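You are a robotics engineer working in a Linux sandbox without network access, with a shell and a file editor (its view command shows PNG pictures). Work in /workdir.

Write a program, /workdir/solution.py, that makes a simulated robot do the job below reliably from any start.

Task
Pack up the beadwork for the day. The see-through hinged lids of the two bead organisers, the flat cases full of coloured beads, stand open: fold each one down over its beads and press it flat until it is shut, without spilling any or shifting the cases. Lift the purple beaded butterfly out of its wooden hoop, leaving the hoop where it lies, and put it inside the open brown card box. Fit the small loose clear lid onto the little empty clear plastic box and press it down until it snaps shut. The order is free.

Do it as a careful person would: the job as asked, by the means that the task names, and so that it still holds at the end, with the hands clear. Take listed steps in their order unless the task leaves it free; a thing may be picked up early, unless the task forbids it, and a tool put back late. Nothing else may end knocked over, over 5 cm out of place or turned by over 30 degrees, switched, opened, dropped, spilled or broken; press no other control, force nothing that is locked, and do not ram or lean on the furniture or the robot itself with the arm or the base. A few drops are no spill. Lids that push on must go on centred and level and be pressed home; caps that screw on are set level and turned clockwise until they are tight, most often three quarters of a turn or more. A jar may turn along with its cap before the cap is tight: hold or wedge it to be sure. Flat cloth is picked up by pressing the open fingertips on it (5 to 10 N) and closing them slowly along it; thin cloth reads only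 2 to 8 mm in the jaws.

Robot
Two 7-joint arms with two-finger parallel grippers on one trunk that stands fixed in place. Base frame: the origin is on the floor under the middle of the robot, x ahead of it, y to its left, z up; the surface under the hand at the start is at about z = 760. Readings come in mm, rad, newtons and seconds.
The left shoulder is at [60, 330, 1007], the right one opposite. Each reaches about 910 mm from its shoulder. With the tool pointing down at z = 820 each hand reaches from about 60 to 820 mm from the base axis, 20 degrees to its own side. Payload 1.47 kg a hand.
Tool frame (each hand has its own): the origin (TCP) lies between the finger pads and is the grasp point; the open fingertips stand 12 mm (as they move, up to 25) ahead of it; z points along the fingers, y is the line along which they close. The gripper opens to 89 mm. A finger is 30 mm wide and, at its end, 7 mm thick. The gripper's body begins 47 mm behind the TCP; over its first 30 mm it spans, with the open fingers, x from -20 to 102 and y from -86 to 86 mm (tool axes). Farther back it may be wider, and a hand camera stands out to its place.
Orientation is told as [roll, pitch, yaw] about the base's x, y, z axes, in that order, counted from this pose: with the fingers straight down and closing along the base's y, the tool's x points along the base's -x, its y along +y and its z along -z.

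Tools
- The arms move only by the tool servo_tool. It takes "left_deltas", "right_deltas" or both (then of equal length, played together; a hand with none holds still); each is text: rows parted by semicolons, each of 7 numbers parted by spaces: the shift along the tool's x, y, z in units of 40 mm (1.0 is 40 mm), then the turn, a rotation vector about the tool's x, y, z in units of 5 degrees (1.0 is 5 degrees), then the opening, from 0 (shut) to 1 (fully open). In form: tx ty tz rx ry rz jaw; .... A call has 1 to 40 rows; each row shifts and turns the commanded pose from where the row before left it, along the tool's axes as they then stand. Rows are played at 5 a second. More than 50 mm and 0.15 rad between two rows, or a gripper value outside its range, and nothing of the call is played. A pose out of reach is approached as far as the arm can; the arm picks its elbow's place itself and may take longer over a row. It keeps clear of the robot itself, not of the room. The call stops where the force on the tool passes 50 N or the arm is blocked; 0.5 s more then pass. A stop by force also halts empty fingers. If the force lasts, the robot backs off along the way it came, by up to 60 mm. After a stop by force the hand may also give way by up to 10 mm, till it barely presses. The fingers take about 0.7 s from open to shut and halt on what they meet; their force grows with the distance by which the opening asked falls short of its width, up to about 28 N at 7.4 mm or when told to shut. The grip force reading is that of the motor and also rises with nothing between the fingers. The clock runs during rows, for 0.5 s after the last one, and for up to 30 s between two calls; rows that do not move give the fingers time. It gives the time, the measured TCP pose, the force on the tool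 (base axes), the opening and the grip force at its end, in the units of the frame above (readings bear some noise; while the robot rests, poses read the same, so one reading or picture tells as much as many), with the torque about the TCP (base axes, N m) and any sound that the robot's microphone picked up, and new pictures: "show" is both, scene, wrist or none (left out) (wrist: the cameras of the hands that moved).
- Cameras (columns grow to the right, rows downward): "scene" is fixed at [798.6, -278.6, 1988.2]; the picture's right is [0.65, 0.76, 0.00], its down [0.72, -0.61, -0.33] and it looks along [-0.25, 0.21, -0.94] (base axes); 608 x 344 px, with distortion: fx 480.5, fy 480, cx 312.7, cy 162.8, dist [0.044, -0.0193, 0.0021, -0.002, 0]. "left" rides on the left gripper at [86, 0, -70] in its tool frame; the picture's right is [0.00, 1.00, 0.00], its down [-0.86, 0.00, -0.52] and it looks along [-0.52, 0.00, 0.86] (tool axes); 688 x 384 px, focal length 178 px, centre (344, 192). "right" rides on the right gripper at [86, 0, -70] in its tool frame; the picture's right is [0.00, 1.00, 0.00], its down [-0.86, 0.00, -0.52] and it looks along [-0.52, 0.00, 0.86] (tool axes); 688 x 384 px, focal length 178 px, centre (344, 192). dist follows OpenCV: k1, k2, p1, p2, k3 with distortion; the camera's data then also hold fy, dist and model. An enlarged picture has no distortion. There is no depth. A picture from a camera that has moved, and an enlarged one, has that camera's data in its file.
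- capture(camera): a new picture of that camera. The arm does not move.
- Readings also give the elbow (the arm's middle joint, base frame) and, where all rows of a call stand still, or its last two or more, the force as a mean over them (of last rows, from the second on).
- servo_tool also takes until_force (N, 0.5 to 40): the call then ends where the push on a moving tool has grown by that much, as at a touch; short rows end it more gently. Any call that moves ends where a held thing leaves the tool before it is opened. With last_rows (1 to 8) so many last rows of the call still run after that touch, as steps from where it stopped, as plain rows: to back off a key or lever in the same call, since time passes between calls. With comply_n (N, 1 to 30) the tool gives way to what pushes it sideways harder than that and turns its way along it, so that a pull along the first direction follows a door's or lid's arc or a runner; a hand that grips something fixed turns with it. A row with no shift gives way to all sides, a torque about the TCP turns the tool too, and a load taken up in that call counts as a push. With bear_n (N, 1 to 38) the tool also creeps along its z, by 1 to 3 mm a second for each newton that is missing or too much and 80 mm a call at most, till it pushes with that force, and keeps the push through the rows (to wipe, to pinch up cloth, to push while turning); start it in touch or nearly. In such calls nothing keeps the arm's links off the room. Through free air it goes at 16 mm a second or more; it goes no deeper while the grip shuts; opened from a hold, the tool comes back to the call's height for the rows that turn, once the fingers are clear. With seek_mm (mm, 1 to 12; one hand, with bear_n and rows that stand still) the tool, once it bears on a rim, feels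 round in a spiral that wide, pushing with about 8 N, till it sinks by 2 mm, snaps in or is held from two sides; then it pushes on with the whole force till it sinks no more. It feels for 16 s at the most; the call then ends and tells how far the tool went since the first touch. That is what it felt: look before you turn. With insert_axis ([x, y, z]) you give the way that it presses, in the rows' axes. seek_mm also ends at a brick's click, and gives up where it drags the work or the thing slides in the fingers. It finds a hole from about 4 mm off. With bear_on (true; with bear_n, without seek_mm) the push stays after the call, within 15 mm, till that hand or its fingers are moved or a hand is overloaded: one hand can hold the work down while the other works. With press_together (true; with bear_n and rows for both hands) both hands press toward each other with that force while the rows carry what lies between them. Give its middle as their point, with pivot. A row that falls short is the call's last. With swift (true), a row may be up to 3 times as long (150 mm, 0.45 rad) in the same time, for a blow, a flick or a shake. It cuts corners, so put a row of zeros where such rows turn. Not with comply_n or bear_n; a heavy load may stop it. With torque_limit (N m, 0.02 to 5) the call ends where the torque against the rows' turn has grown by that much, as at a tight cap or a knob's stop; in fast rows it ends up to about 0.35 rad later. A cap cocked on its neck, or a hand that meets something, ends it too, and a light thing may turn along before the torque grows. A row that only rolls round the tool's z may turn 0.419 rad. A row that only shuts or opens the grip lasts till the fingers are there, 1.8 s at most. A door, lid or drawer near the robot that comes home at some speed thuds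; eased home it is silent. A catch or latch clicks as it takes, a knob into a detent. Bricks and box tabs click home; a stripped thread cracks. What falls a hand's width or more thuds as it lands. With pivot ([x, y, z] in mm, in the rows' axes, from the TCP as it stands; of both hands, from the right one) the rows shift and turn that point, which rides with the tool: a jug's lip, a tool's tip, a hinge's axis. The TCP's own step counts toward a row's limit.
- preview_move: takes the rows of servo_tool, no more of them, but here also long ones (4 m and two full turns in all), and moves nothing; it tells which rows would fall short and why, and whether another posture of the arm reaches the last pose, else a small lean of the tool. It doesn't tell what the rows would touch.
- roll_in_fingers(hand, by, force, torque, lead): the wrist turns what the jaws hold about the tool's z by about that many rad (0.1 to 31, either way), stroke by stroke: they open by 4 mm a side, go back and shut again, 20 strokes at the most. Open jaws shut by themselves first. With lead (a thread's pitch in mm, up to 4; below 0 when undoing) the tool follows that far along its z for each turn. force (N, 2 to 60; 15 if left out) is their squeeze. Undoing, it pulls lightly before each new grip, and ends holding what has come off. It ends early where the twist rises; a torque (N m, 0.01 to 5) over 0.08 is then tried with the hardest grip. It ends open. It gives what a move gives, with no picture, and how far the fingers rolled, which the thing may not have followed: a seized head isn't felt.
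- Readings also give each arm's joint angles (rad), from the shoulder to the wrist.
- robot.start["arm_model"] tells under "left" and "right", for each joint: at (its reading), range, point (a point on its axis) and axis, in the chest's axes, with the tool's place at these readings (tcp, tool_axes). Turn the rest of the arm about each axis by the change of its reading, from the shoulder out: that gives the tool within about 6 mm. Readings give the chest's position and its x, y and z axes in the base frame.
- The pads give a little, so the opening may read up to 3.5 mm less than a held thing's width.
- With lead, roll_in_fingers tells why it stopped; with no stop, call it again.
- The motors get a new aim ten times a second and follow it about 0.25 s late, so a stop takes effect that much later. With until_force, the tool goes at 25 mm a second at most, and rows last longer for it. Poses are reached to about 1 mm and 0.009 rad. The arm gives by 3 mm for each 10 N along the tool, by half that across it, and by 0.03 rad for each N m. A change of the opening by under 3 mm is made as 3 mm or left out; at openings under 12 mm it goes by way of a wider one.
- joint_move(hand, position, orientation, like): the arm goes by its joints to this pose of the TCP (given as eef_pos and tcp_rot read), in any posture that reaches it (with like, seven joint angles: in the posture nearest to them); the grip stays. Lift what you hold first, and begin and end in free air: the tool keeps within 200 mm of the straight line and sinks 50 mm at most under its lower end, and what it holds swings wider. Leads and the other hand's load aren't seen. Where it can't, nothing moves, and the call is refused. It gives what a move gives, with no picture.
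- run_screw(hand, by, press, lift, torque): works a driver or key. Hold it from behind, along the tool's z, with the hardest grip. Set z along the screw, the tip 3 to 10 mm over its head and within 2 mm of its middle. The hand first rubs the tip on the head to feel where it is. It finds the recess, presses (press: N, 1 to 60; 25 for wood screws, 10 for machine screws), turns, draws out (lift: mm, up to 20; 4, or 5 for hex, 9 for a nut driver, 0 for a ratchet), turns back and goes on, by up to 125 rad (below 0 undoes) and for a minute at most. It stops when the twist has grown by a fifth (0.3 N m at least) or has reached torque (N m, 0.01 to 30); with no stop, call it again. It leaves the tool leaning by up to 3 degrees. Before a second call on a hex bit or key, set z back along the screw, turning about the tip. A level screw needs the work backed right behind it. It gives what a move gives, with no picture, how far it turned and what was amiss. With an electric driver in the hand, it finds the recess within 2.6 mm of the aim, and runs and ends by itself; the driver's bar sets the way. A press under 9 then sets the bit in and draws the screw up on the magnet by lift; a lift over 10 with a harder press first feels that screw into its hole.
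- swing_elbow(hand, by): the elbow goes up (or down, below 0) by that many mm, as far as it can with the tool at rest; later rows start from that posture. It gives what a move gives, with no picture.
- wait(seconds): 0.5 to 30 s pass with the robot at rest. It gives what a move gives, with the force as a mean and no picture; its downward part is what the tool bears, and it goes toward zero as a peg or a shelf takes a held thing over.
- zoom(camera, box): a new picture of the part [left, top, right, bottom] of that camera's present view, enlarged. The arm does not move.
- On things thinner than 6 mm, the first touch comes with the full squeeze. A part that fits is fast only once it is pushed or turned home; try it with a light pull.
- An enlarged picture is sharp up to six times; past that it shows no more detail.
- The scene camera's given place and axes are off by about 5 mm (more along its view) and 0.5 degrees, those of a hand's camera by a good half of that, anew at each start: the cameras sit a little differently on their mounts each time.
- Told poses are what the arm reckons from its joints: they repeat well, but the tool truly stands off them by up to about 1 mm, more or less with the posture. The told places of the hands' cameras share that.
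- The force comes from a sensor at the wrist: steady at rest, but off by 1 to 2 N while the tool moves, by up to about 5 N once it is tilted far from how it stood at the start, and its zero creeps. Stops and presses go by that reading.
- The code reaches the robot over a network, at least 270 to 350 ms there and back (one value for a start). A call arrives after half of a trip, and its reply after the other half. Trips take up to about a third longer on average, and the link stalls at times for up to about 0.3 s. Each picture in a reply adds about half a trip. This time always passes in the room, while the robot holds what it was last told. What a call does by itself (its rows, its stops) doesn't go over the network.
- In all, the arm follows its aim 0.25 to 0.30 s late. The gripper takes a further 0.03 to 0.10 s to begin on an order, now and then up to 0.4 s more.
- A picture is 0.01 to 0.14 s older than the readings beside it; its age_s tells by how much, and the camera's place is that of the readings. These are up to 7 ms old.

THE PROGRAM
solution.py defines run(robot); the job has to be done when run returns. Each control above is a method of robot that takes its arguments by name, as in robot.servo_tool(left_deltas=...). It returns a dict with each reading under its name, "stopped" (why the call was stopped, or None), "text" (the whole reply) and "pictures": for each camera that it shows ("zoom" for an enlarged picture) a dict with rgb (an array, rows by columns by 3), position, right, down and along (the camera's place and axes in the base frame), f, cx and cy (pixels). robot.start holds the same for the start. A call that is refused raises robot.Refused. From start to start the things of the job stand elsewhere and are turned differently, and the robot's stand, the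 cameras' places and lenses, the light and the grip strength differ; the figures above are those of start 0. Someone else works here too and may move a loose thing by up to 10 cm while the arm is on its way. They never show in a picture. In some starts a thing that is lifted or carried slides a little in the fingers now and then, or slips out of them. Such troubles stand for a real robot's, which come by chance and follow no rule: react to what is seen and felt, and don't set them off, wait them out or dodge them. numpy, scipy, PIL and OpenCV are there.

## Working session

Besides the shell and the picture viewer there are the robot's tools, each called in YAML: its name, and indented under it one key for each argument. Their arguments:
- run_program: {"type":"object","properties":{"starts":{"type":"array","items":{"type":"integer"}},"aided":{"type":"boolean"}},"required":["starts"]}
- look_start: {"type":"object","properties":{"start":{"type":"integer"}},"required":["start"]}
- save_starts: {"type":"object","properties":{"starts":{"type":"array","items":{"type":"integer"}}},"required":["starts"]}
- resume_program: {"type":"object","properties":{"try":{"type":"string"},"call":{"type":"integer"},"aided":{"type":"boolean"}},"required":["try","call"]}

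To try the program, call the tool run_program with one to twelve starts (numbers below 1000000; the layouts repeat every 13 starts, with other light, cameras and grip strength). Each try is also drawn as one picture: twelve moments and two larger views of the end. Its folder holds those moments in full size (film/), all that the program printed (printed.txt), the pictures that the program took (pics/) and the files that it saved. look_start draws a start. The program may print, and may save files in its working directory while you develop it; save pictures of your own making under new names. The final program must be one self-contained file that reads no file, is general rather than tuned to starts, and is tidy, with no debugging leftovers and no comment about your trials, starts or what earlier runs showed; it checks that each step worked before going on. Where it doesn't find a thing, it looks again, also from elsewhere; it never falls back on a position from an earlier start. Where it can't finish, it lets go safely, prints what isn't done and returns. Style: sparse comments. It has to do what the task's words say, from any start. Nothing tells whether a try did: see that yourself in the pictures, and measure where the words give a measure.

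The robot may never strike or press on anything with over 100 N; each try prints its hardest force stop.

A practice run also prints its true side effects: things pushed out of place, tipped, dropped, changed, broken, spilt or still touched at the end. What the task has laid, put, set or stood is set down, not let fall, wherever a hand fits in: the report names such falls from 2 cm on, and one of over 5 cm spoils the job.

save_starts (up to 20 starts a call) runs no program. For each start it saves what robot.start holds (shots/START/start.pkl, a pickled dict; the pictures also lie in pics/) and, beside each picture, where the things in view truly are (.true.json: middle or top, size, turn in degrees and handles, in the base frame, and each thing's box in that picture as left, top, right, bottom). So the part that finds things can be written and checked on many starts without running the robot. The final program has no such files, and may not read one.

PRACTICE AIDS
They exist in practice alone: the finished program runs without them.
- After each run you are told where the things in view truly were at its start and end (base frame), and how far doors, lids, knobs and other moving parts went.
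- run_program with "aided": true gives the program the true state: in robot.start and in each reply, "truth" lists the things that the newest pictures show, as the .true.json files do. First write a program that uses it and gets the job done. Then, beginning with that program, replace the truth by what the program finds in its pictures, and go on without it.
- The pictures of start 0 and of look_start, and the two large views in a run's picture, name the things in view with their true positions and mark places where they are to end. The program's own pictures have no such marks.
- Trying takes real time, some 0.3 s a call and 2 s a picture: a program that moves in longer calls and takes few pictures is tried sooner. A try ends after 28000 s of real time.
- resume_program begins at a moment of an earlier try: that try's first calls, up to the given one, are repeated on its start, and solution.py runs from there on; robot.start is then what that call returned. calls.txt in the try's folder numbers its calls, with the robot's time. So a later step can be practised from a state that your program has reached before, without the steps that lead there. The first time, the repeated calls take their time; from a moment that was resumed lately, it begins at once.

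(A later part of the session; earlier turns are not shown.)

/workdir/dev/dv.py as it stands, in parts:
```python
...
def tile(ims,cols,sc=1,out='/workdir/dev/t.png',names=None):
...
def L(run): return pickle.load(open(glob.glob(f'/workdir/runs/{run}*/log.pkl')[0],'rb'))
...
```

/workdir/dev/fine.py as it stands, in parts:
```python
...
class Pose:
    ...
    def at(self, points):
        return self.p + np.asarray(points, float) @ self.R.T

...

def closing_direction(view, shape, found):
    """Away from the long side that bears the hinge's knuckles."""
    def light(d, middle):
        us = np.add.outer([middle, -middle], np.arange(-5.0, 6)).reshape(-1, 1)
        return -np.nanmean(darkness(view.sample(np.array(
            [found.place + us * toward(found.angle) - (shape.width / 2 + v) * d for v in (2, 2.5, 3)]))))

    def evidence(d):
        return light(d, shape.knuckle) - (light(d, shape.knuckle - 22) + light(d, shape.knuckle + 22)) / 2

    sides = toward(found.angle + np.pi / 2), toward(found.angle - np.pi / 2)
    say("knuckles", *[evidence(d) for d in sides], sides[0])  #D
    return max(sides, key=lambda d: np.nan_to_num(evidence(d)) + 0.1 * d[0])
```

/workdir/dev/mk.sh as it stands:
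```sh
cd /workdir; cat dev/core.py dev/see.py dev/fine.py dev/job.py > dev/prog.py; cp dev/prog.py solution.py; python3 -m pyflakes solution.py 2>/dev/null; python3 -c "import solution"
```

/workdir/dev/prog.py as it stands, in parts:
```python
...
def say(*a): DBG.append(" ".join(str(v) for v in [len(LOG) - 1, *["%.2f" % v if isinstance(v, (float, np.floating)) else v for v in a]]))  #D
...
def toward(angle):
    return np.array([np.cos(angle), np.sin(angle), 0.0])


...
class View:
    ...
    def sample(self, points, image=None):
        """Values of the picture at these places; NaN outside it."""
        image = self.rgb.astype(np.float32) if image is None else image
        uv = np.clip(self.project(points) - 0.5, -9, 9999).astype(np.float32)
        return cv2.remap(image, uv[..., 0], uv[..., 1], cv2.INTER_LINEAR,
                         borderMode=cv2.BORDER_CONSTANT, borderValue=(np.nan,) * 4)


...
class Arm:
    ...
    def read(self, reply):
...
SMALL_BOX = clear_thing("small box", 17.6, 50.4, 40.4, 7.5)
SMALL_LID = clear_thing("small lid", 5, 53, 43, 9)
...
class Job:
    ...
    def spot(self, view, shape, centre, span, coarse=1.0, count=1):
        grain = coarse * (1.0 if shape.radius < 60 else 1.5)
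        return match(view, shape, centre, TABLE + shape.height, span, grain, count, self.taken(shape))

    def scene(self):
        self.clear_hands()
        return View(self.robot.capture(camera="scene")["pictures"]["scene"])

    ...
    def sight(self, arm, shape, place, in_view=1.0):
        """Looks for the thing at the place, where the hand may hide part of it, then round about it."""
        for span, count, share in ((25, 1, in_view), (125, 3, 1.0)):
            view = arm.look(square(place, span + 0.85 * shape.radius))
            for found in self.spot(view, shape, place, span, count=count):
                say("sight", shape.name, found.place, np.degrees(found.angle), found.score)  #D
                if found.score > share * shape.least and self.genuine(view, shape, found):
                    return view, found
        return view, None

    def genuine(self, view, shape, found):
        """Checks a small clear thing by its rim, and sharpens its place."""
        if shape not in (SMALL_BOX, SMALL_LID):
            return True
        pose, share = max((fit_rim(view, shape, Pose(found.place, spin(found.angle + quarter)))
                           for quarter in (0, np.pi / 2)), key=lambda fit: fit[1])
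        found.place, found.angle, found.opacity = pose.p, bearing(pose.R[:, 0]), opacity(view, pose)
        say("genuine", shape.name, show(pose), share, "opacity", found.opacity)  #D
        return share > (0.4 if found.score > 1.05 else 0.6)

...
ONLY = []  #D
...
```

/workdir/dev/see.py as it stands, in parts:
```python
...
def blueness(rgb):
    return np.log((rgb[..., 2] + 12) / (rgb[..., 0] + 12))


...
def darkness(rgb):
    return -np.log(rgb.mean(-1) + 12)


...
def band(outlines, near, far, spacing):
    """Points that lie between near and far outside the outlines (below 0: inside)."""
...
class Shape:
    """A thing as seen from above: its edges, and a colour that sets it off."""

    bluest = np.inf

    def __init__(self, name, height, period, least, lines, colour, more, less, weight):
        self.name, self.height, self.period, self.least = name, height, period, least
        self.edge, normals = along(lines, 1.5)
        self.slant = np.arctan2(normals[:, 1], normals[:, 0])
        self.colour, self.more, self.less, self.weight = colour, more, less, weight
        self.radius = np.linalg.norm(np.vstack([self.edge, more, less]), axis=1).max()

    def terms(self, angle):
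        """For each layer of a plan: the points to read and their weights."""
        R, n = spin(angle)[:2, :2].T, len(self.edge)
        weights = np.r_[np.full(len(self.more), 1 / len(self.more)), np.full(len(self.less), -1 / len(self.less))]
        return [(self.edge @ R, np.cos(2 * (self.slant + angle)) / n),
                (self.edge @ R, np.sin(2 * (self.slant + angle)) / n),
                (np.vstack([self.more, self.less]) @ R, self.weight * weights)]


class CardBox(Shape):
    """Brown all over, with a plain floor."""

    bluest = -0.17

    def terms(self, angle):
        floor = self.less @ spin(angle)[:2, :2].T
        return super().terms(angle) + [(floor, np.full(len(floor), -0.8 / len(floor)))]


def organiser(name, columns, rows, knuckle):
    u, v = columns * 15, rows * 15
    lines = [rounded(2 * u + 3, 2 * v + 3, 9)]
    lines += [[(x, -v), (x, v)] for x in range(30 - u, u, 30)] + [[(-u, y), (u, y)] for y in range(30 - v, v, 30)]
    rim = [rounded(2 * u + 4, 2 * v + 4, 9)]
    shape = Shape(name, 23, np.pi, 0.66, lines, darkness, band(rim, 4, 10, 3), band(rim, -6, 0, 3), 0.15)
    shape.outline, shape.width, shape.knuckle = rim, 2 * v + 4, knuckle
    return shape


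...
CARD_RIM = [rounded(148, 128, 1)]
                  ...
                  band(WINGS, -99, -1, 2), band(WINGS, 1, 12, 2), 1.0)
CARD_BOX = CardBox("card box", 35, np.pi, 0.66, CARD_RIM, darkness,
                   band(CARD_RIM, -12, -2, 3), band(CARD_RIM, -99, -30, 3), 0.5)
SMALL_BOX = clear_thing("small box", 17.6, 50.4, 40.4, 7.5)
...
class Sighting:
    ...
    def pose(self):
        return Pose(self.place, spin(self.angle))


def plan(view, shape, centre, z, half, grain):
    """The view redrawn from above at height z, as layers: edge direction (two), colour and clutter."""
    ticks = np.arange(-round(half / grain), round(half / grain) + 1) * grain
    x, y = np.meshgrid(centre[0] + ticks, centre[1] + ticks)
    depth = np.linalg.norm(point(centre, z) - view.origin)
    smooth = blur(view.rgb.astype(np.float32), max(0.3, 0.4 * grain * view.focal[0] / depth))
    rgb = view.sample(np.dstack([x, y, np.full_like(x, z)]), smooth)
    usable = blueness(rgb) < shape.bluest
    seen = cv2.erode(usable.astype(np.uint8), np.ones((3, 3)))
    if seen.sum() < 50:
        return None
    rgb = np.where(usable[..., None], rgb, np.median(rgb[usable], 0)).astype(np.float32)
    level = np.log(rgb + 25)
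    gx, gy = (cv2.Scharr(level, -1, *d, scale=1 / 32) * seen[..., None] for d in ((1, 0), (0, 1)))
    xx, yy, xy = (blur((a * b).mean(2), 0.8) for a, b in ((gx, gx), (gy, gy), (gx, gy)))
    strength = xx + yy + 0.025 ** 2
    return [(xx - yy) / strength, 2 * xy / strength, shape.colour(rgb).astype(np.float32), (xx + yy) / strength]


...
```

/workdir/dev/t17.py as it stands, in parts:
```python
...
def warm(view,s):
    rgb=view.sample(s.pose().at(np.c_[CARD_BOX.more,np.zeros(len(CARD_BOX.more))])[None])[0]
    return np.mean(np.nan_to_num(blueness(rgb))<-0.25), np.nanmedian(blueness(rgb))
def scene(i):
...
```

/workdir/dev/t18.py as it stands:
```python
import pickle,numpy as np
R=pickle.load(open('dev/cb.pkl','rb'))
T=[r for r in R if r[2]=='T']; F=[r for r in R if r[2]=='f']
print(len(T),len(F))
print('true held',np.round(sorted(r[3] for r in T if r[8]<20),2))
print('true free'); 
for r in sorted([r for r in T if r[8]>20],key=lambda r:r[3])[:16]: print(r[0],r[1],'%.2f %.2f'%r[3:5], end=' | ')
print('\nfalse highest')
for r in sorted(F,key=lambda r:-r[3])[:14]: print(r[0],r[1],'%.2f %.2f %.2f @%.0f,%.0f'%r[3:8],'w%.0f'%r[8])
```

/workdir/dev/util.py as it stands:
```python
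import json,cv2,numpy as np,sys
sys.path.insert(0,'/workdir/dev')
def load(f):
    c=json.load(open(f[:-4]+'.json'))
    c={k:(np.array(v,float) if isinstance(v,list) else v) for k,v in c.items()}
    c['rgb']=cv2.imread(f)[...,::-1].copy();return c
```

```bash
cd /workdir && python3 - <<'EOF'
p='dev/see.py'; s=open(p).read()
s=s.replace("""    bluest = np.inf

    def __init__(self, name, height, period, least, lines, colour, more, less, weight):
        self.name, self.height, self.period, self.least = name, height, period, least
""","""    def __init__(self, name, height, period, least, lines, colour, more, less, weight, bluest=np.inf):
        self.name, self.height, self.period, self.least, self.bluest = name, height, period, least, bluest
""")
a=s.index("class CardBox"); b=s.index("def organiser(name,")
s=s[:a]+s[b:]
s=s.replace('''CARD_BOX = CardBox("card box", 35, np.pi, 0.66, CARD_RIM, darkness,
                   band(CARD_RIM, -12, -2, 3), band(CARD_RIM, -99, -30, 3), 0.5)''','''CARD_BOX = Shape("card box", 35, np.pi, 0.75, CARD_RIM, darkness,
                 band(CARD_RIM, -12, -2, 3), band(CARD_RIM, -99, -30, 3), 0.5, bluest=-0.17)''')
s=s.replace("as layers: edge direction (two), colour and clutter.","as layers: edge direction (two) and colour.")
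s=s.replace("shape.colour(rgb).astype(np.float32), (xx + yy) / strength]","shape.colour(rgb).astype(np.float32)]")
open(p,'w').write(s)
p='dev/fine.py'; s=open(p).read()
s=s.replace('''def closing_direction(''','''def clutter(view, pose):
    """How uneven the brown of a box's floor is."""
    floor = np.c_[CARD_BOX.less, np.full(len(CARD_BOX.less), -33.0)]
    rgb = view.sample(pose.at([floor, floor + [3, 3, 0]]))
    steps = np.abs(np.diff(darkness(rgb), axis=0))[0, (blueness(rgb) < CARD_BOX.bluest).all(0)]
    return np.median(steps) if len(steps) > 60 else 0.0


def closing_direction(''')
open(p,'w').write(s)
EOF
sh dev/mk.sh; sed -i 's/return np.mean(np.nan_to_num(blueness(rgb))<-0.25), np.nanmedian(blueness(rgb))/return clutter(view,s.pose()), np.nanmedian(blueness(rgb))/' dev/t17.py;  python3 dev/t17.py 2>&1 | grep -v Warn | cut -c1-42 | tr '\n' '|'; echo; python3 dev/t18.py | head -40; python3 - <<'EOF'
import pickle,numpy as np
R=pickle.load(open('/workdir/dev/cb.pkl','rb'))
print('true clutter',np.round(sorted(r[4] for r in R if r[2]=='T' and r[3]>0.45),3)[::-1][:30])
print('tray clutter',np.round(sorted(r[4] for r in R if r[2]=='f' and r[3]>0.7),3))
EOF
```

```text
0 T0.96/0.02/-0.45 f0.65/0.04/-0.25 f0.46/|1 T0.98/0.02/-0.38 f0.40/0.00/0.04 f0.37/0|2 T0.75/0.02/-0.41 f0.52/0.06/-0.37 f0.45/|3 T0.90/0.02/-0.45 f0.72/0.07/-0.42 f0.45/|4 T0.90/0.02/-0.48 f0.74/0.06/-0.38 f0.48/|5 T0.77/0.01/-0.52 f0.53/0.00/-0.07 f0.44/|6 T1.06/0.02/-0.50 f0.47/0.00/-0.05 f0.47/|7 T0.85/0.02/-0.45 f0.48/0.00/0.04 f0.41/0|8 T1.01/0.02/-0.40 f0.36/0.03/0.12 f0.36/0|9 T0.68/0.02/-0.48 f0.58/0.00/-0.11 f0.44/|10 T0.88/0.02/-0.44 f0.47/0.05/-0.34 f0.44|11 T0.89/0.02/-0.39 f0.42/0.00/0.08 f0.37/|12 T0.58/0.02/-0.38 f0.44/0.02/-0.33 f0.41|13 T0.95/0.02/-0.52 f0.71/0.06/-0.40 f0.52|14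 T0.63/0.02/-0.39 f0.46/0.00/0.11 f0.46/|15 T0.97/0.02/-0.50 f0.54/0.05/-0.36 f0.45|16 T0.84/0.02/-0.55 f0.62/0.06/-0.56 f0.47|17 T0.68/0.02/-0.39 f0.41/0.04/0.08 f0.36/|18 T0.71/0.01/-0.45 f0.44/0.00/0.04 f0.44/|19 T0.94/0.02/-0.34 f0.59/0.04/-0.21 f0.38|
115 1073
true held [0.53 0.53 0.54 0.54 0.65 0.66 0.72 0.73 0.73 0.74 0.75 0.79 0.8  0.81
 0.82 0.82 0.83 0.84 0.84 0.84 0.84 0.85 0.85 0.88 1.06]
true free
038_start111 32 0.40 0.02 | 038_start104 26 0.44 0.02 | 042_start5/l 60 0.46 0.02 | 042_start5/l 70 0.47 0.01 | 038_start111 26 0.59 0.02 | 042_start7/l 32 0.72 0.02 | 038_start111 37 0.73 0.02 | 041_start145 14 0.91 0.02 | 038_start111 36 0.96 0.02 | 038_start111 31 0.97 0.02 | 039_start112 25 0.98 0.02 | 039_start112 31 0.99 0.02 | 038_start111 25 0.99 0.02 | 039_start112 13 0.99 0.02 | 042_start3/l 33 1.00 0.01 | 042_start5/l 35 1.02 0.02 | 
false highest
043_start113 1 0.80 0.08 -0.39 @548,498 w89
043_start141 2 0.80 0.07 -0.41 @593,469 w89
043_start141 4 0.79 0.08 -0.41 @596,470 w89
043_start113 6 0.79 0.08 -0.39 @546,498 w89
043_start141 1 0.79 0.07 -0.41 @593,449 w89
043_start141 3 0.79 0.07 -0.41 @598,450 w89
043_start5/l 2 0.78 0.08 -0.47 @546,498 w89
043_start113 2 0.78 0.08 -0.38 @548,497 w89
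043_start113 5 0.78 0.08 -0.39 @546,499 w89
043_start113 4 0.78 0.08 -0.39 @546,498 w89
043_start5/l 1 0.78 0.08 -0.47 @546,498 w89
043_start141 6 0.78 0.07 -0.41 @597,451 w89
043_start141 5 0.78 0.07 -0.42 @598,451 w89
043_start113 3 0.77 0.08 -0.40 @548,498 w89
true clutter [0.056 0.056 0.052 0.051 0.046 0.046 0.043 0.043 0.042 0.042 0.042 0.042
 0.041 0.04  0.04  0.039 0.039 0.039 0.039 0.038 0.038 0.038 0.037 0.037
 0.037 0.036 0.036 0.036 0.035 0.035]
tray clutter [0.068 0.068 0.073 0.073 0.074 0.074 0.075 0.076 0.077 0.078 0.079 0.079
 0.08  0.08  0.08  0.081 0.081 0.083]
```

```bash
cd /workdir && python3 - <<'EOF'
import pickle,numpy as np
R=pickle.load(open('/workdir/dev/cb.pkl','rb'))
print('true free clutter',np.round(sorted(r[4] for r in R if r[2]=='T' and r[3]>0.7 and r[8]>20),3)[::-1][:12])
p='dev/job.py'; s=open(p).read()
s=s.replace("if found.score > share * shape.least and self.genuine(view, shape, found):","if found.score > share * shape.least and (share < 1 or self.genuine(view, shape, found)):")
s=s.replace('''        """Checks a small clear thing by its rim, and sharpens its place."""
        if shape not in (SMALL_BOX, SMALL_LID):
            return True
''','''        """Checks the card box by its plain floor, and a small clear thing by its rim, which sharpens its place."""
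        if shape not in (SMALL_BOX, SMALL_LID):
            return shape is not CARD_BOX or clutter(view, found.pose()) < 0.048
''')
open(p,'w').write(s)
EOF
sh dev/mk.sh
cat > dev/inj_m2.py <<'EOF'


_find, _survey, _lift = Job.find, Job.survey, Job.lift_butterfly
_rng = np.random.default_rng()
_n = [0]
_box = []


def survey(self):
    _survey(self)
    self.known[CARD_BOX] = self.spot(self.scene(), CARD_BOX, np.array([560., 480.]), 80, 2.0, 1)[0]
    say("INJ tray", self.known[CARD_BOX].place)


def lift(self):
    out = _lift(self)
    _n[0] += 1
    if _n[0] <= 3:
        s = self.known[CARD_BOX]
        for _ in range(99):
            d = _rng.uniform(30, 100) * toward(_rng.uniform(0, 2 * np.pi))
            if (s.place + d)[0] > 270:
                break
        s.place = s.place + d
        s.angle += _rng.uniform(-0.3, 0.3)
        say("INJ shift", d)
    return out


Job.survey, Job.lift_butterfly = survey, lift
ONLY[:] = ["organiser", "butterfly"]
EOF
cat dev/prog.py dev/inj_m2.py > solution.py && python3 -c "import solution"
```

```text
true free clutter [0.051 0.046 0.043 0.043 0.042 0.042 0.04  0.039 0.039 0.039 0.039 0.038]
```

run_program:
  starts: [5,1,3,8,12,10]

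```text
start 5: the program ran to its end; ended at 539 s after 266 calls; force stops 0; side effects: hoop inner was pushed out of place; hoop outer was pushed out of place; picture: runs/044_start5/film.png
truly, at the start (base frame, mm): cut bead organiser lid middle [659.0, -113.0, 831.0], turned to 91.0 degrees (shut 0.0, open 180.0); seed bead organiser lid middle [626.0, 189.0, 846.0], turned to 91.0 degrees (shut 0.0, open 180.0); beaded felt butterfly middle [778.0, 15.0, 777.0], turned -90.0 degrees; brown gift box top [288.0, -65.0, 761.0], turned 66.0 degrees; small findings box middle [378.0, 173.0, 769.0], turned 138.0 degrees; spray bottle trigger middle [348.0, -747.0, 935.0], turned to -0.0 degrees (shut 0.0, open 20.0); spray bottle middle [385.0, -747.0, 870.0], turned 0.0 degrees; brown gift box lid middle [370.0, -630.0, 767.0], turned -90.0 degrees; iron heat dial middle [665.0, -670.0, 844.0], turned to 0.0 degrees (shut 0.0, open 270.0); rubber stamp middle [255.0, -740.0, 799.0], turned -10.0 degrees; iron middle [650.0, -670.0, 841.0], turned 0.0 degrees; ink pad lid middle [323.0, -832.0, 762.0], turned to 180.0 degrees (shut 0.0, open 180.0); order card middle [245.0, -625.0, 760.0], turned -93.0 degrees; silicone iron rest middle [650.0, -670.0, 762.0], turned -90.0 degrees; hand vacuum middle [614.0, -832.0, 836.0], turned 0.0 degrees; ink pad middle [249.0, -832.0, 766.0], turned -90.0 degrees
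truly, at the end (base frame, mm): cut bead organiser lid middle [697.0, -73.0, 786.0], turned to -0.0 degrees (shut 0.0, open 180.0); seed bead organiser lid middle [679.0, 140.0, 786.0], turned to -0.0 degrees (shut 0.0, open 180.0); beaded felt butterfly middle [283.0, -56.0, 764.0], turned -173.0 degrees; brown gift box top [288.0, -65.0, 761.0], turned 66.0 degrees; small findings box middle [378.0, 173.0, 769.0], turned 138.0 degrees; spray bottle trigger middle [348.0, -747.0, 935.0], turned to -0.0 degrees (shut 0.0, open 20.0); spray bottle middle [385.0, -747.0, 870.0], turned 0.0 degrees; order card middle [245.0, -625.0, 760.0], turned -93.0 degrees; brown gift box lid middle [370.0, -630.0, 767.0], turned -90.0 degrees; rubber stamp middle [255.0, -740.0, 799.0], turned -10.0 degrees; lilac floss skein middle [306.0, 774.0, 768.0], turned -101.0 degrees; coral floss skein middle [495.0, 512.0, 767.0], turned -92.0 degrees; ink pad middle [249.0, -832.0, 766.0], turned -90.0 degrees; teal floss skein middle [519.0, 510.0, 767.0], turned -89.0 degrees; ink pad lid middle [323.0, -832.0, 762.0], turned to 180.0 degrees (shut 0.0, open 180.0)
truly, parts that move: cut bead organiser lid turns from 0 (shut) to 180 (open) degrees: 91 at the start, -0 to 91 on the way, -0 at the end; seed bead organiser lid turns from 0 (shut) to 180 (open) degrees: 91 at the start, -0 to 91 on the way, -0 at the end; spray bottle trigger turns from 0 (shut) to 20 (open) degrees: -0 at the start, -0 to -0 on the way, -0 at the end; iron heat dial turns from 0 (shut) to 270 (open) degrees: 0 at the start, 0 to 0 on the way, 0 at the end; ink pad lid turns from 0 (shut) to 180 (open) degrees: 180 at the start, 180 to 180 on the way, 180 at the end; bead spinner power button slides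 from 0 (shut) to 2 (open) mm: -0 at the start, -0 to -0 on the way, -0 at the end; embroidery hoop thumbscrew turns from 0 (shut) to 1440 (open) degrees: -0 at the start, -0 to -0 on the way, -0 at the end; light box power button slides from 0 (shut) to 2 (open) mm: -0 at the start, -0 to -0 on the way, -0 at the end
Trying to put the butterfly in the card box: the card box is no longer where it was.
Trying to put the butterfly in the card box: the card box is no longer where it was.
Trying to put the butterfly in the card box: the card box is no longer where it was.
All done.

start 1: the program ran to its end; ended at 262 s after 132 calls; force stops 0; side effects: none; picture: runs/044_start1/film.png
truly, at the start (base frame, mm): cut bead organiser lid middle [659.0, -113.0, 831.0], turned to 91.0 degrees (shut 0.0, open 180.0); seed bead organiser lid middle [626.0, 189.0, 846.0], turned to 91.0 degrees (shut 0.0, open 180.0); beaded felt butterfly middle [778.0, 15.0, 777.0], turned -90.0 degrees; brown gift box top [302.0, 291.0, 761.0], turned -11.0 degrees; small findings box middle [335.0, -69.0, 769.0], turned -35.0 degrees; brown gift box middle [302.0, 291.0, 777.0], turned -11.0 degrees; small findings box lid middle [430.0, -160.0, 763.0], turned -90.0 degrees; tailor's chalk middle [562.0, -293.0, 763.0], turned -55.0 degrees
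truly, at the end (base frame, mm): cut bead organiser lid middle [697.0, -73.0, 786.0], turned to -0.0 degrees (shut 0.0, open 180.0); seed bead organiser lid middle [679.0, 140.0, 786.0], turned to -0.0 degrees (shut 0.0, open 180.0); beaded felt butterfly middle [306.0, 270.0, 764.0], turned -59.0 degrees; brown gift box top [303.0, 288.0, 761.0], turned -11.0 degrees; small findings box middle [335.0, -69.0, 769.0], turned -35.0 degrees; spray bottle middle [385.0, -747.0, 870.0], turned 0.0 degrees; order card middle [245.0, -625.0, 760.0], turned -93.0 degrees; brown gift box lid middle [370.0, -630.0, 767.0], turned -90.0 degrees; rubber stamp middle [255.0, -740.0, 799.0], turned -10.0 degrees; lilac floss skein middle [306.0, 774.0, 768.0], turned -101.0 degrees; coral floss skein middle [495.0, 512.0, 767.0], turned -92.0 degrees; ink pad middle [249.0, -832.0, 766.0], turned -90.0 degrees; ink pad lid middle [323.0, -832.0, 762.0], turned to 180.0 degrees (shut 0.0, open 180.0); teal floss skein middle [519.0, 510.0, 767.0], turned -89.0 degrees
truly, parts that move: cut bead organiser lid turns from 0 (shut) to 180 (open) degrees: 91 at the start, -0 to 91 on the way, -0 at the end; seed bead organiser lid turns from 0 (shut) to 180 (open) degrees: 91 at the start, -0 to 91 on the way, -0 at the end; ink pad lid turns from 0 (shut) to 180 (open) degrees: 180 at the start, 180 to 180 on the way, 180 at the end; iron heat dial turns from 0 (shut) to 270 (open) degrees: 0 at the start, 0 to 0 on the way, 0 at the end; bead spinner power button slides from 0 (shut) to 2 (open) mm: -0 at the start, -0 to -0 on the way, -0 at the end; embroidery hoop thumbscrew turns from 0 (shut) to 1440 (open) degrees: -0 at the start, -0 to -0 on the way, 0 at the end
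All done.

start 3: the program ran to its end; ended at 388 s after 208 calls; force stops 0; side effects: none; picture: runs/044_start3/film.png
truly, at the start (base frame, mm): cut bead organiser lid middle [709.0, -163.0, 831.0], turned to 91.0 degrees (shut 0.0, open 180.0); seed bead organiser lid middle [676.0, 139.0, 846.0], turned to 91.0 degrees (shut 0.0, open 180.0); beaded felt butterfly middle [828.0, -35.0, 777.0], turned -90.0 degrees; brown gift box top [408.0, 25.0, 761.0], turned 169.0 degrees; small findings box middle [288.0, -244.0, 769.0], turned 39.0 degrees; small findings box lid middle [480.0, -210.0, 763.0], turned -90.0 degrees; brown gift box middle [408.0, 25.0, 777.0], turned 169.0 degrees; tailor's chalk middle [612.0, -344.0, 763.0], turned -55.0 degrees
truly, at the end (base frame, mm): cut bead organiser lid middle [747.0, -123.0, 786.0], turned to -0.0 degrees (shut 0.0, open 180.0); seed bead organiser lid middle [729.0, 90.0, 786.0], turned to -0.0 degrees (shut 0.0, open 180.0); beaded felt butterfly middle [413.0, 27.0, 764.0], turned -105.0 degrees; brown gift box top [410.0, 25.0, 761.0], turned 169.0 degrees; small findings box middle [288.0, -244.0, 769.0], turned 39.0 degrees; order card middle [295.0, -675.0, 760.0], turned -93.0 degrees; lilac floss skein middle [356.0, 724.0, 768.0], turned -101.0 degrees; rubber stamp middle [305.0, -790.0, 799.0], turned -10.0 degrees; brown gift box lid middle [420.0, -680.0, 767.0], turned -90.0 degrees; spray bottle middle [435.0, -797.0, 870.0], turned 0.0 degrees
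truly, parts that move: cut bead organiser lid turns from 0 (shut) to 180 (open) degrees: 91 at the start, -0 to 91 on the way, -0 at the end; seed bead organiser lid turns from 0 (shut) to 180 (open) degrees: 91 at the start, -0 to 91 on the way, -0 at the end; iron heat dial turns from 0 (shut) to 270 (open) degrees: 0 at the start, 0 to 0 on the way, 0 at the end; embroidery hoop thumbscrew turns from 0 (shut) to 1440 (open) degrees: -0 at the start, -0 to -0 on the way, 0 at the end; light box power button slides from 0 (shut) to 2 (open) mm: -0 at the start, -0 to -0 on the way, -0 at the end; small hoop thumbscrew turns from 0 (shut) to 1440 (open) degrees: 0 at the start, 0 to 0 on the way, 0 at the end
Trying to put the butterfly in the card box: the butterfly slipped out.
Trying to put the butterfly in the card box: the fingers missed the butterfly.
All done.

start 8: the program ran to its end; ended at 247 s after 128 calls; force stops 0; side effects: none; picture: runs/044_start8/film.png
truly, at the start (base frame, mm): cut bead organiser lid middle [659.0, -63.0, 831.0], turned to 91.0 degrees (shut 0.0, open 180.0); seed bead organiser lid middle [626.0, 239.0, 846.0], turned to 91.0 degrees (shut 0.0, open 180.0); beaded felt butterfly middle [778.0, 65.0, 777.0], turned -90.0 degrees; brown gift box top [363.0, 282.0, 761.0], turned -126.0 degrees; small findings box middle [246.0, -23.0, 769.0], turned 45.0 degrees; brown gift box middle [363.0, 282.0, 777.0], turned -126.0 degrees; small findings box lid middle [430.0, -110.0, 763.0], turned -90.0 degrees; tailor's chalk middle [562.0, -244.0, 763.0], turned -55.0 degrees; seed bead organiser middle [679.0, 190.0, 775.0], turned 47.0 degrees; black felt sheet middle [674.0, 102.0, 764.0], turned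 -90.0 degrees; grid mat middle [708.0, 100.0, 761.0], turned -90.0 degrees; coral floss skein middle [495.0, 562.0, 767.0], turned -92.0 degrees; teal floss skein middle [519.0, 560.0, 767.0], turned -89.0 degrees
truly, at the end (base frame, mm): cut bead organiser lid middle [697.0, -23.0, 786.0], turned to -0.0 degrees (shut 0.0, open 180.0); seed bead organiser lid middle [679.0, 190.0, 786.0], turned to -0.0 degrees (shut 0.0, open 180.0); beaded felt butterfly middle [360.0, 289.0, 764.0], turned -41.0 degrees; brown gift box top [364.0, 282.0, 761.0], turned -126.0 degrees; small findings box middle [246.0, -23.0, 769.0], turned 45.0 degrees; spray bottle trigger middle [348.0, -697.0, 935.0], turned to -0.0 degrees (shut 0.0, open 20.0); spray bottle middle [385.0, -697.0, 870.0], turned 0.0 degrees; rubber stamp middle [255.0, -690.0, 799.0], turned -10.0 degrees; order card middle [245.0, -575.0, 760.0], turned -93.0 degrees; brown gift box lid middle [370.0, -580.0, 767.0], turned -90.0 degrees; ink pad middle [249.0, -782.0, 766.0], turned -90.0 degrees; ink pad lid middle [323.0, -782.0, 762.0], turned to 180.0 degrees (shut 0.0, open 180.0); coral floss skein middle [495.0, 562.0, 767.0], turned -92.0 degrees; lilac floss skein middle [306.0, 824.0, 768.0], turned -101.0 degrees; teal floss skein middle [519.0, 560.0, 767.0], turned -89.0 degrees
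truly, parts that move: cut bead organiser lid turns from 0 (shut) to 180 (open) degrees: 91 at the start, -0 to 91 on the way, -0 at the end; seed bead organiser lid turns from 0 (shut) to 180 (open) degrees: 91 at the start, -0 to 91 on the way, -0 at the end; spray bottle trigger turns from 0 (shut) to 20 (open) degrees: -0 at the start, -0 to -0 on the way, -0 at the end; ink pad lid turns from 0 (shut) to 180 (open) degrees: 180 at the start, 180 to 180 on the way, 180 at the end; iron heat dial turns from 0 (shut) to 270 (open) degrees: 0 at the start, 0 to 0 on the way, 0 at the end; hand vacuum power button slides from 0 (shut) to 2 (open) mm: -0 at the start, -0 to -0 on the way, -0 at the end; embroidery hoop thumbscrew turns from 0 (shut) to 1440 (open) degrees: -0 at the start, -0 to -0 on the way, 0 at the end; light box power button slides from 0 (shut) to 2 (open) mm: -0 at the start, -0 to -0 on the way, -0 at the end
All done.

start 12: the program ran to its end; ended at 494 s after 255 calls; force stops 0; side effects: none; picture: runs/044_start12/film.png
truly, at the start (base frame, mm): cut bead organiser lid middle [659.0, -113.0, 831.0], turned to 91.0 degrees (shut 0.0, open 180.0); seed bead organiser lid middle [626.0, 189.0, 846.0], turned to 91.0 degrees (shut 0.0, open 180.0); beaded felt butterfly middle [778.0, 15.0, 777.0], turned -90.0 degrees; brown gift box top [285.0, 175.0, 761.0], turned -151.0 degrees; small findings box middle [377.0, -219.0, 769.0], turned 34.0 degrees; small findings box lid middle [430.0, -160.0, 763.0], turned -90.0 degrees; brown gift box middle [285.0, 175.0, 777.0], turned -151.0 degrees; tailor's chalk middle [562.0, -294.0, 763.0], turned -55.0 degrees
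truly, at the end (base frame, mm): cut bead organiser lid middle [697.0, -73.0, 786.0], turned to -0.0 degrees (shut 0.0, open 180.0); seed bead organiser lid middle [679.0, 140.0, 786.0], turned to -0.0 degrees (shut 0.0, open 180.0); beaded felt butterfly middle [300.0, 161.0, 764.0], turned -21.0 degrees; brown gift box top [288.0, 173.0, 761.0], turned -151.0 degrees; small findings box middle [377.0, -219.0, 769.0], turned 34.0 degrees; spray bottle middle [385.0, -747.0, 870.0], turned 0.0 degrees; order card middle [245.0, -625.0, 760.0], turned -93.0 degrees; brown gift box lid middle [370.0, -630.0, 767.0], turned -90.0 degrees; rubber stamp middle [255.0, -740.0, 799.0], turned -10.0 degrees; lilac floss skein middle [306.0, 774.0, 768.0], turned -101.0 degrees; coral floss skein middle [495.0, 512.0, 767.0], turned -92.0 degrees; ink pad middle [249.0, -832.0, 766.0], turned -90.0 degrees; teal floss skein middle [519.0, 510.0, 767.0], turned -89.0 degrees; ink pad lid middle [323.0, -832.0, 762.0], turned to 180.0 degrees (shut 0.0, open 180.0)
truly, parts that move: cut bead organiser lid turns from 0 (shut) to 180 (open) degrees: 91 at the start, -0 to 91 on the way, -0 at the end; seed bead organiser lid turns from 0 (shut) to 180 (open) degrees: 91 at the start, -0 to 91 on the way, -0 at the end; ink pad lid turns from 0 (shut) to 180 (open) degrees: 180 at the start, 180 to 180 on the way, 180 at the end; iron heat dial turns from 0 (shut) to 270 (open) degrees: 0 at the start, 0 to 0 on the way, 0 at the end; bead spinner power button slides from 0 (shut) to 2 (open) mm: -0 at the start, -0 to -0 on the way, -0 at the end; embroidery hoop thumbscrew turns from 0 (shut) to 1440 (open) degrees: -0 at the start, -0 to -0 on the way, 0 at the end
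Trying to put the butterfly in the card box: the card box is no longer where it was.
Trying to put the butterfly in the card box: the card box is no longer where it was.
Trying to put the butterfly in the card box: the card box is no longer where it was.
All done.

start 10: the program ran to its end; ended at 274 s after 135 calls; force stops 0; side effects: none; picture: runs/044_start10/film.png
truly, at the start (base frame, mm): cut bead organiser lid middle [659.0, -163.0, 831.0], turned to 91.0 degrees (shut 0.0, open 180.0); seed bead organiser lid middle [626.0, 139.0, 846.0], turned to 91.0 degrees (shut 0.0, open 180.0); beaded felt butterfly middle [778.0, -35.0, 777.0], turned -90.0 degrees; brown gift box top [322.0, 100.0, 761.0], turned -176.0 degrees; small findings box middle [212.0, -161.0, 769.0], turned 104.0 degrees; brown gift box middle [322.0, 100.0, 777.0], turned -176.0 degrees; small findings box lid middle [430.0, -210.0, 763.0], turned -90.0 degrees; tailor's chalk middle [562.0, -344.0, 763.0], turned -55.0 degrees; seed bead organiser middle [679.0, 90.0, 775.0], turned 47.0 degrees; black felt sheet middle [674.0, 2.0, 764.0], turned -90.0 degrees
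truly, at the end (base frame, mm): cut bead organiser lid middle [698.0, -123.0, 786.0], turned to -0.0 degrees (shut 0.0, open 180.0); seed bead organiser lid middle [679.0, 90.0, 786.0], turned to -0.0 degrees (shut 0.0, open 180.0); beaded felt butterfly middle [325.0, 93.0, 764.0], turned -43.0 degrees; brown gift box top [321.0, 102.0, 761.0], turned -176.0 degrees; small findings box middle [212.0, -161.0, 769.0], turned 104.0 degrees; order card middle [245.0, -675.0, 760.0], turned -93.0 degrees; brown gift box lid middle [370.0, -680.0, 767.0], turned -90.0 degrees; lilac floss skein middle [306.0, 724.0, 768.0], turned -101.0 degrees; rubber stamp middle [255.0, -790.0, 799.0], turned -10.0 degrees; coral floss skein middle [495.0, 462.0, 767.0], turned -92.0 degrees
truly, parts that move: cut bead organiser lid turns from 0 (shut) to 180 (open) degrees: 91 at the start, -0 to 91 on the way, -0 at the end; seed bead organiser lid turns from 0 (shut) to 180 (open) degrees: 91 at the start, -0 to 91 on the way, -0 at the end; iron heat dial turns from 0 (shut) to 270 (open) degrees: 0 at the start, 0 to 0 on the way, 0 at the end; embroidery hoop thumbscrew turns from 0 (shut) to 1440 (open) degrees: -0 at the start, -0 to -0 on the way, 0 at the end; light box power button slides from 0 (shut) to 2 (open) mm: -0 at the start, -0 to -0 on the way, -0 at the end; kitchen scale tare button slides from 0 (shut) to 2 (open) mm: -0 at the start, -0 to -0 on the way, -0 at the end; small hoop thumbscrew turns from 0 (shut) to 1440 (open) degrees: 0 at the start, 0 to 0 on the way, 0 at the end
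All done.
```

```bash
cd /workdir && grep -n -A200 'sight card box' runs/044_start5/dbg.txt | cut -c1-150 | grep -v swung | head -90; python3 - <<'EOF'
import sys; sys.path.insert(0,'/workdir/dev')
from dv import *
g=L('044_start5')
ks=[int(l.split()[0]) for l in open('/workdir/runs/044_start5/dbg.txt') if 'sight butterfly' in l]
tile([g[k]['rgb'] for k in ks[:9]],3,0.75,names=ks)
EOF
```

```text
25:8 sight card box [546.1 499.  795. ] 89.54 0.76
26:9 sight card box [545.5 498.3 795. ] 90.83 0.77
27:9 sight card box [662.9 454.4 795. ] 89.78 0.43
28:9 sight card box [543.9 359.1 795. ] 0.75 0.27
29:10 sight card box [288.6 -65.2 795. ] 66.52 1.16
30-11 sight butterfly [783.2  17.6 776. ] 340.82 1.62
31-13 butterfly [783.   17.7 777.6  -1.1  -8.3 -18.8] 0.60
32-14 relook left 15.00 0 [784.   17.5 777.8  -0.5  -7.8 -19. ] 0.52
33-14 corner [ 5.5 -0.1 -0.1] [-0.5, 1.3, 0.5]
34-14 gripped 10.40 13.00
35-14 lifted 9.10 7.60
36-14 INJ shift [ 57. -18.   0.]
37-14 carry [791.8  15.5 878.9] 9.10 7.10
38-14 angle -156.00 rel -22.74
39-14 carry [341.2 -99.5 879.8] 9.10 7.50
40:15 sight card box [306.1 -74.  795. ] 65.34 0.43
41:16 sight card box [287.3 -66.  795. ] 66.03 0.59
42:16 sight card box [423.6  33.1 795. ] 101.16 0.31
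43:16 sight card box [ 283.1 -206.4  795. ] 91.27 0.28
44-16 FAILED the card box is no longer where it was
45-16 carry [792.6  13.5 882.5] 9.10 6.70
46:17 sight card box [288.7 -65.1 795. ] 66.45 1.02
47:18 sight card box [288.4 -65.  795. ] 66.58 1.16
48-19 sight butterfly [778.6  18.6 776. ] 338.32 1.45
49-21 butterfly [779.4  19.2 779.2  -8.1  -6.1 -20.9] 0.57
50-22 relook left 15.00 0 [780.1  19.2 779.3  -7.7  -5.4 -20.6] 0.43
51-22 corner [ 4.7 -0.2 -0.6] [0.0, 1.2, 0.1]
52-22 gripped 10.80 13.40
53-22 lifted 9.70 7.60
54-22 INJ shift [79.7 -1.9  0. ]
55-22 carry [786.4  21.1 877.4] 9.10 5.80
56-22 angle -156.00 rel -18.52
57-22 carry [366.4 -85.1 877.3] 9.10 6.30
58:23 sight card box [349.5 -43.  795. ] 13.52 0.22
59:24 sight card box [292.2 -79.8 795. ] 155.52 0.57
60:24 sight card box [355.6 -20.2 795. ] 150.51 0.35
61:24 sight card box [ 297.9 -191.7  795. ] -1.09 0.24
62-24 FAILED the card box is no longer where it was
63-24 carry [785.7  20.1 882. ] 9.10 5.90
64:25 sight card box [344.9 -52.5 795. ] 38.83 0.28
65:26 sight card box [288.9 -66.  795. ] 66.36 0.91
66:27 sight card box [288.5 -65.1 795. ] 66.61 1.06
67-28 sight butterfly [780.7  19.2 776. ] 338.90 1.68
68-30 butterfly [780.5  19.3 767.7   1.4  -0.5 -21.3] 0.71
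69-31 relook left 25.00 0 [781.1  18.8 768.1   1.1   0.1 -21.3] 0.47
70-31 corner [ 5.  -0.4  0.1] [0.1, 1.2, 0.1]
71-31 gripped 11.60 12.80
72-31 lifted 9.70 8.20
73-31 INJ shift [ 73.  -28.3   0. ]
74-31 carry [794.8  12.2 879.6] 9.70 8.30
75-31 angle -156.00 rel -19.92
76-31 carry [ 356.9 -105.5  879.6] 9.70 7.50
77:32 sight card box [371.7 -68.7 795. ] 178.77 0.19
78:33 sight card box [288.5 -67.  795. ] 65.17 0.59
79:33 sight card box [ 283.6 -215.2  795. ] 88.84 0.31
80:33 sight card box [372.1 -48.2 795. ] 178.41 0.21
81-33 FAILED the card box is no longer where it was
82-33 carry [789.   14.6 873.9] 9.10 6.80
83:34 sight card box [332.1 -85.7 795. ] 64.84 0.31
84:35 sight card box [289. -66. 795.] 66.41 0.97
85:36 sight card box [289.  -65.2 795. ] 66.57 1.06
86-37 sight butterfly [783.6  20.3 776. ] 339.70 1.69
87-39 butterfly [783.   20.3 767.9   1.7  -1.  -20.3] 0.68
88-40 relook left 25.00 0 [783.8  19.7 768.1   1.3   0.2 -20.7] 0.47
89-40 corner [ 4.6 -0.4  0.1] [-0.1, 1.0, -0.1]
90-40 gripped 11.20 11.90
91-40 lifted 9.70 7.90
92-40 carry [797.6  12.9 878.6] 9.70 8.40
93-40 angle -156.00 rel -28.15
94-40 carry [282.9 -76.4 877.9] 9.10 7.70
95:41 sight card box [287.3 -65.4 795. ] 66.35 0.78
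96-41 carry [280.5 -77.  878.1] 9.10 7.50
97-41 STOP left stopped in row 18 (left hand): the held thing left the tool; the commanded pose is now the measured one [280.2 -76.2 834.4] []
98-41 set down [280.  -68.3 805.1] False
99-41 swing left [ 279.8  -76.2 1039.7] [-1.2  0.5  2.3  2.3 -0.2  0.8 -0.4] [ 261.3  -18.5 1040. ]
101:42 sight card box [287.5 -65.4 795. ] 66.40 0.99
102-43 sight butterfly [286.2 -61.4 776. ] 258.35 1.66
103-45 butterfly [ 285.9  -60.9  762.6    1.5    0.1 -102. ] 0.68
```

View /workdir/dev/t.png

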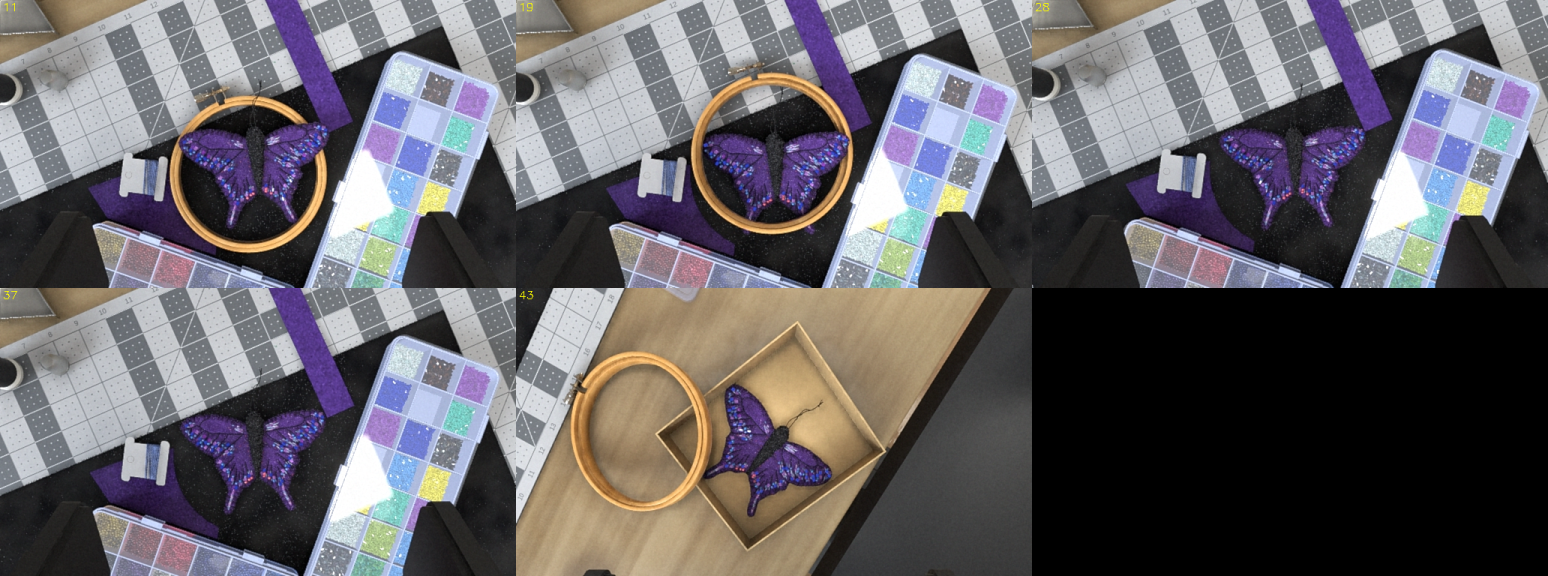

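```bash
cd /workdir && python3 - <<'EOF'
import sys; sys.path.insert(0,'/workdir/dev')
from dv import *
g=L('044_start5')
ks=[14,16,20,22,24,26]
h=L('044_start12')
k2=[int(l.split()[0]) for l in open('/workdir/runs/044_start12/dbg.txt') if 'sight butterfly' in l]
tile([g[k]['rgb'] for k in ks]+[h[k]['rgb'] for k in k2[1:4]],3,0.75,names=ks+k2[1:4])
EOF
grep -h -E 'butterfly \[|sight card|FAILED|INJ|set down|STOP' runs/044_start12/dbg.txt | cut -c1-120 | tail -42
```

```text
9 sight card box [408.  351.7 795. ] 88.24 0.26
9 sight card box [635.5 296.9 795. ] -0.00 0.18
10 sight card box [286.9 174.1 795. ] 28.89 1.15
11 sight butterfly [786.1  19.2 776. ] 340.87 1.61
13 butterfly [785.1  19.1 778.4  -0.9  -8.3 -18.7] 0.58
14 INJ shift [ -4.8 -51.9   0. ]
15 sight card box [270.8 138.2 795. ] 4.95 0.37
16 sight card box [284.9 173.4 795. ] 28.84 0.74
16 sight card box [256.6 244.8 795. ] 91.91 0.31
16 sight card box [266.3  10.5 795. ] 90.38 0.30
16 FAILED the card box is no longer where it was
17 sight card box [284.9 159.  795. ] 118.03 0.63
18 sight card box [286.9 173.7 795. ] 28.78 1.14
19 sight card box [287.3 173.9 795. ] 28.82 1.15
20 sight butterfly [785.   18.7 776. ] 343.30 1.58
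22 butterfly [784.7  18.9 774.9  -6.   -2.8 -15.9] 0.58
23 INJ shift [ 66.  -43.7   0. ]
24 sight card box [309.2 151.3 795. ] 118.39 0.40
25 sight card box [287.1 173.8 795. ] 30.23 0.51
25 sight card box [404.3 252.  795. ] 122.20 0.26
25 sight card box [394.3  62.2 795. ] 90.00 0.19
25 FAILED the card box is no longer where it was
26 sight card box [290.2 162.3 795. ] 117.95 0.46
27 sight card box [286.7 173.8 795. ] 28.86 1.13
28 sight card box [286.8 174.1 795. ] 28.78 1.15
29 sight butterfly [785.3  12.1 776. ] 340.22 1.58
31 butterfly [783.8  12.8 774.7  -6.2  -3.8 -18.9] 0.59
32 INJ shift [72.8 41.1  0. ]
33 sight card box [302.8 185.4 795. ] 30.12 0.40
34 sight card box [286.1 175.5 795. ] 28.67 0.51
34 sight card box [300.6 306.2 795. ] 0.00 0.29
34 sight card box [390.8 159.2 795. ] 89.42 0.17
34 FAILED the card box is no longer where it was
35 sight card box [287.4 175.2 795. ] 28.61 0.87
36 sight card box [286.9 174.5 795. ] 28.89 1.14
37 sight butterfly [784.    8.1 776. ] 336.81 1.60
39 butterfly [783.4   8.7 774.8  -6.4  -4.1 -22.4] 0.57
41 sight card box [286.4 174.7 795. ] 29.20 0.78
41 set down [293.5 171.9 765.9] True
42 sight card box [289.1 171.9 795. ] 28.83 1.09
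43 sight butterfly [301.7 166.3 776. ] 50.49 1.66
45 butterfly [299.2 167.1 763.1   0.3  -0.9  50.1] 0.69
```

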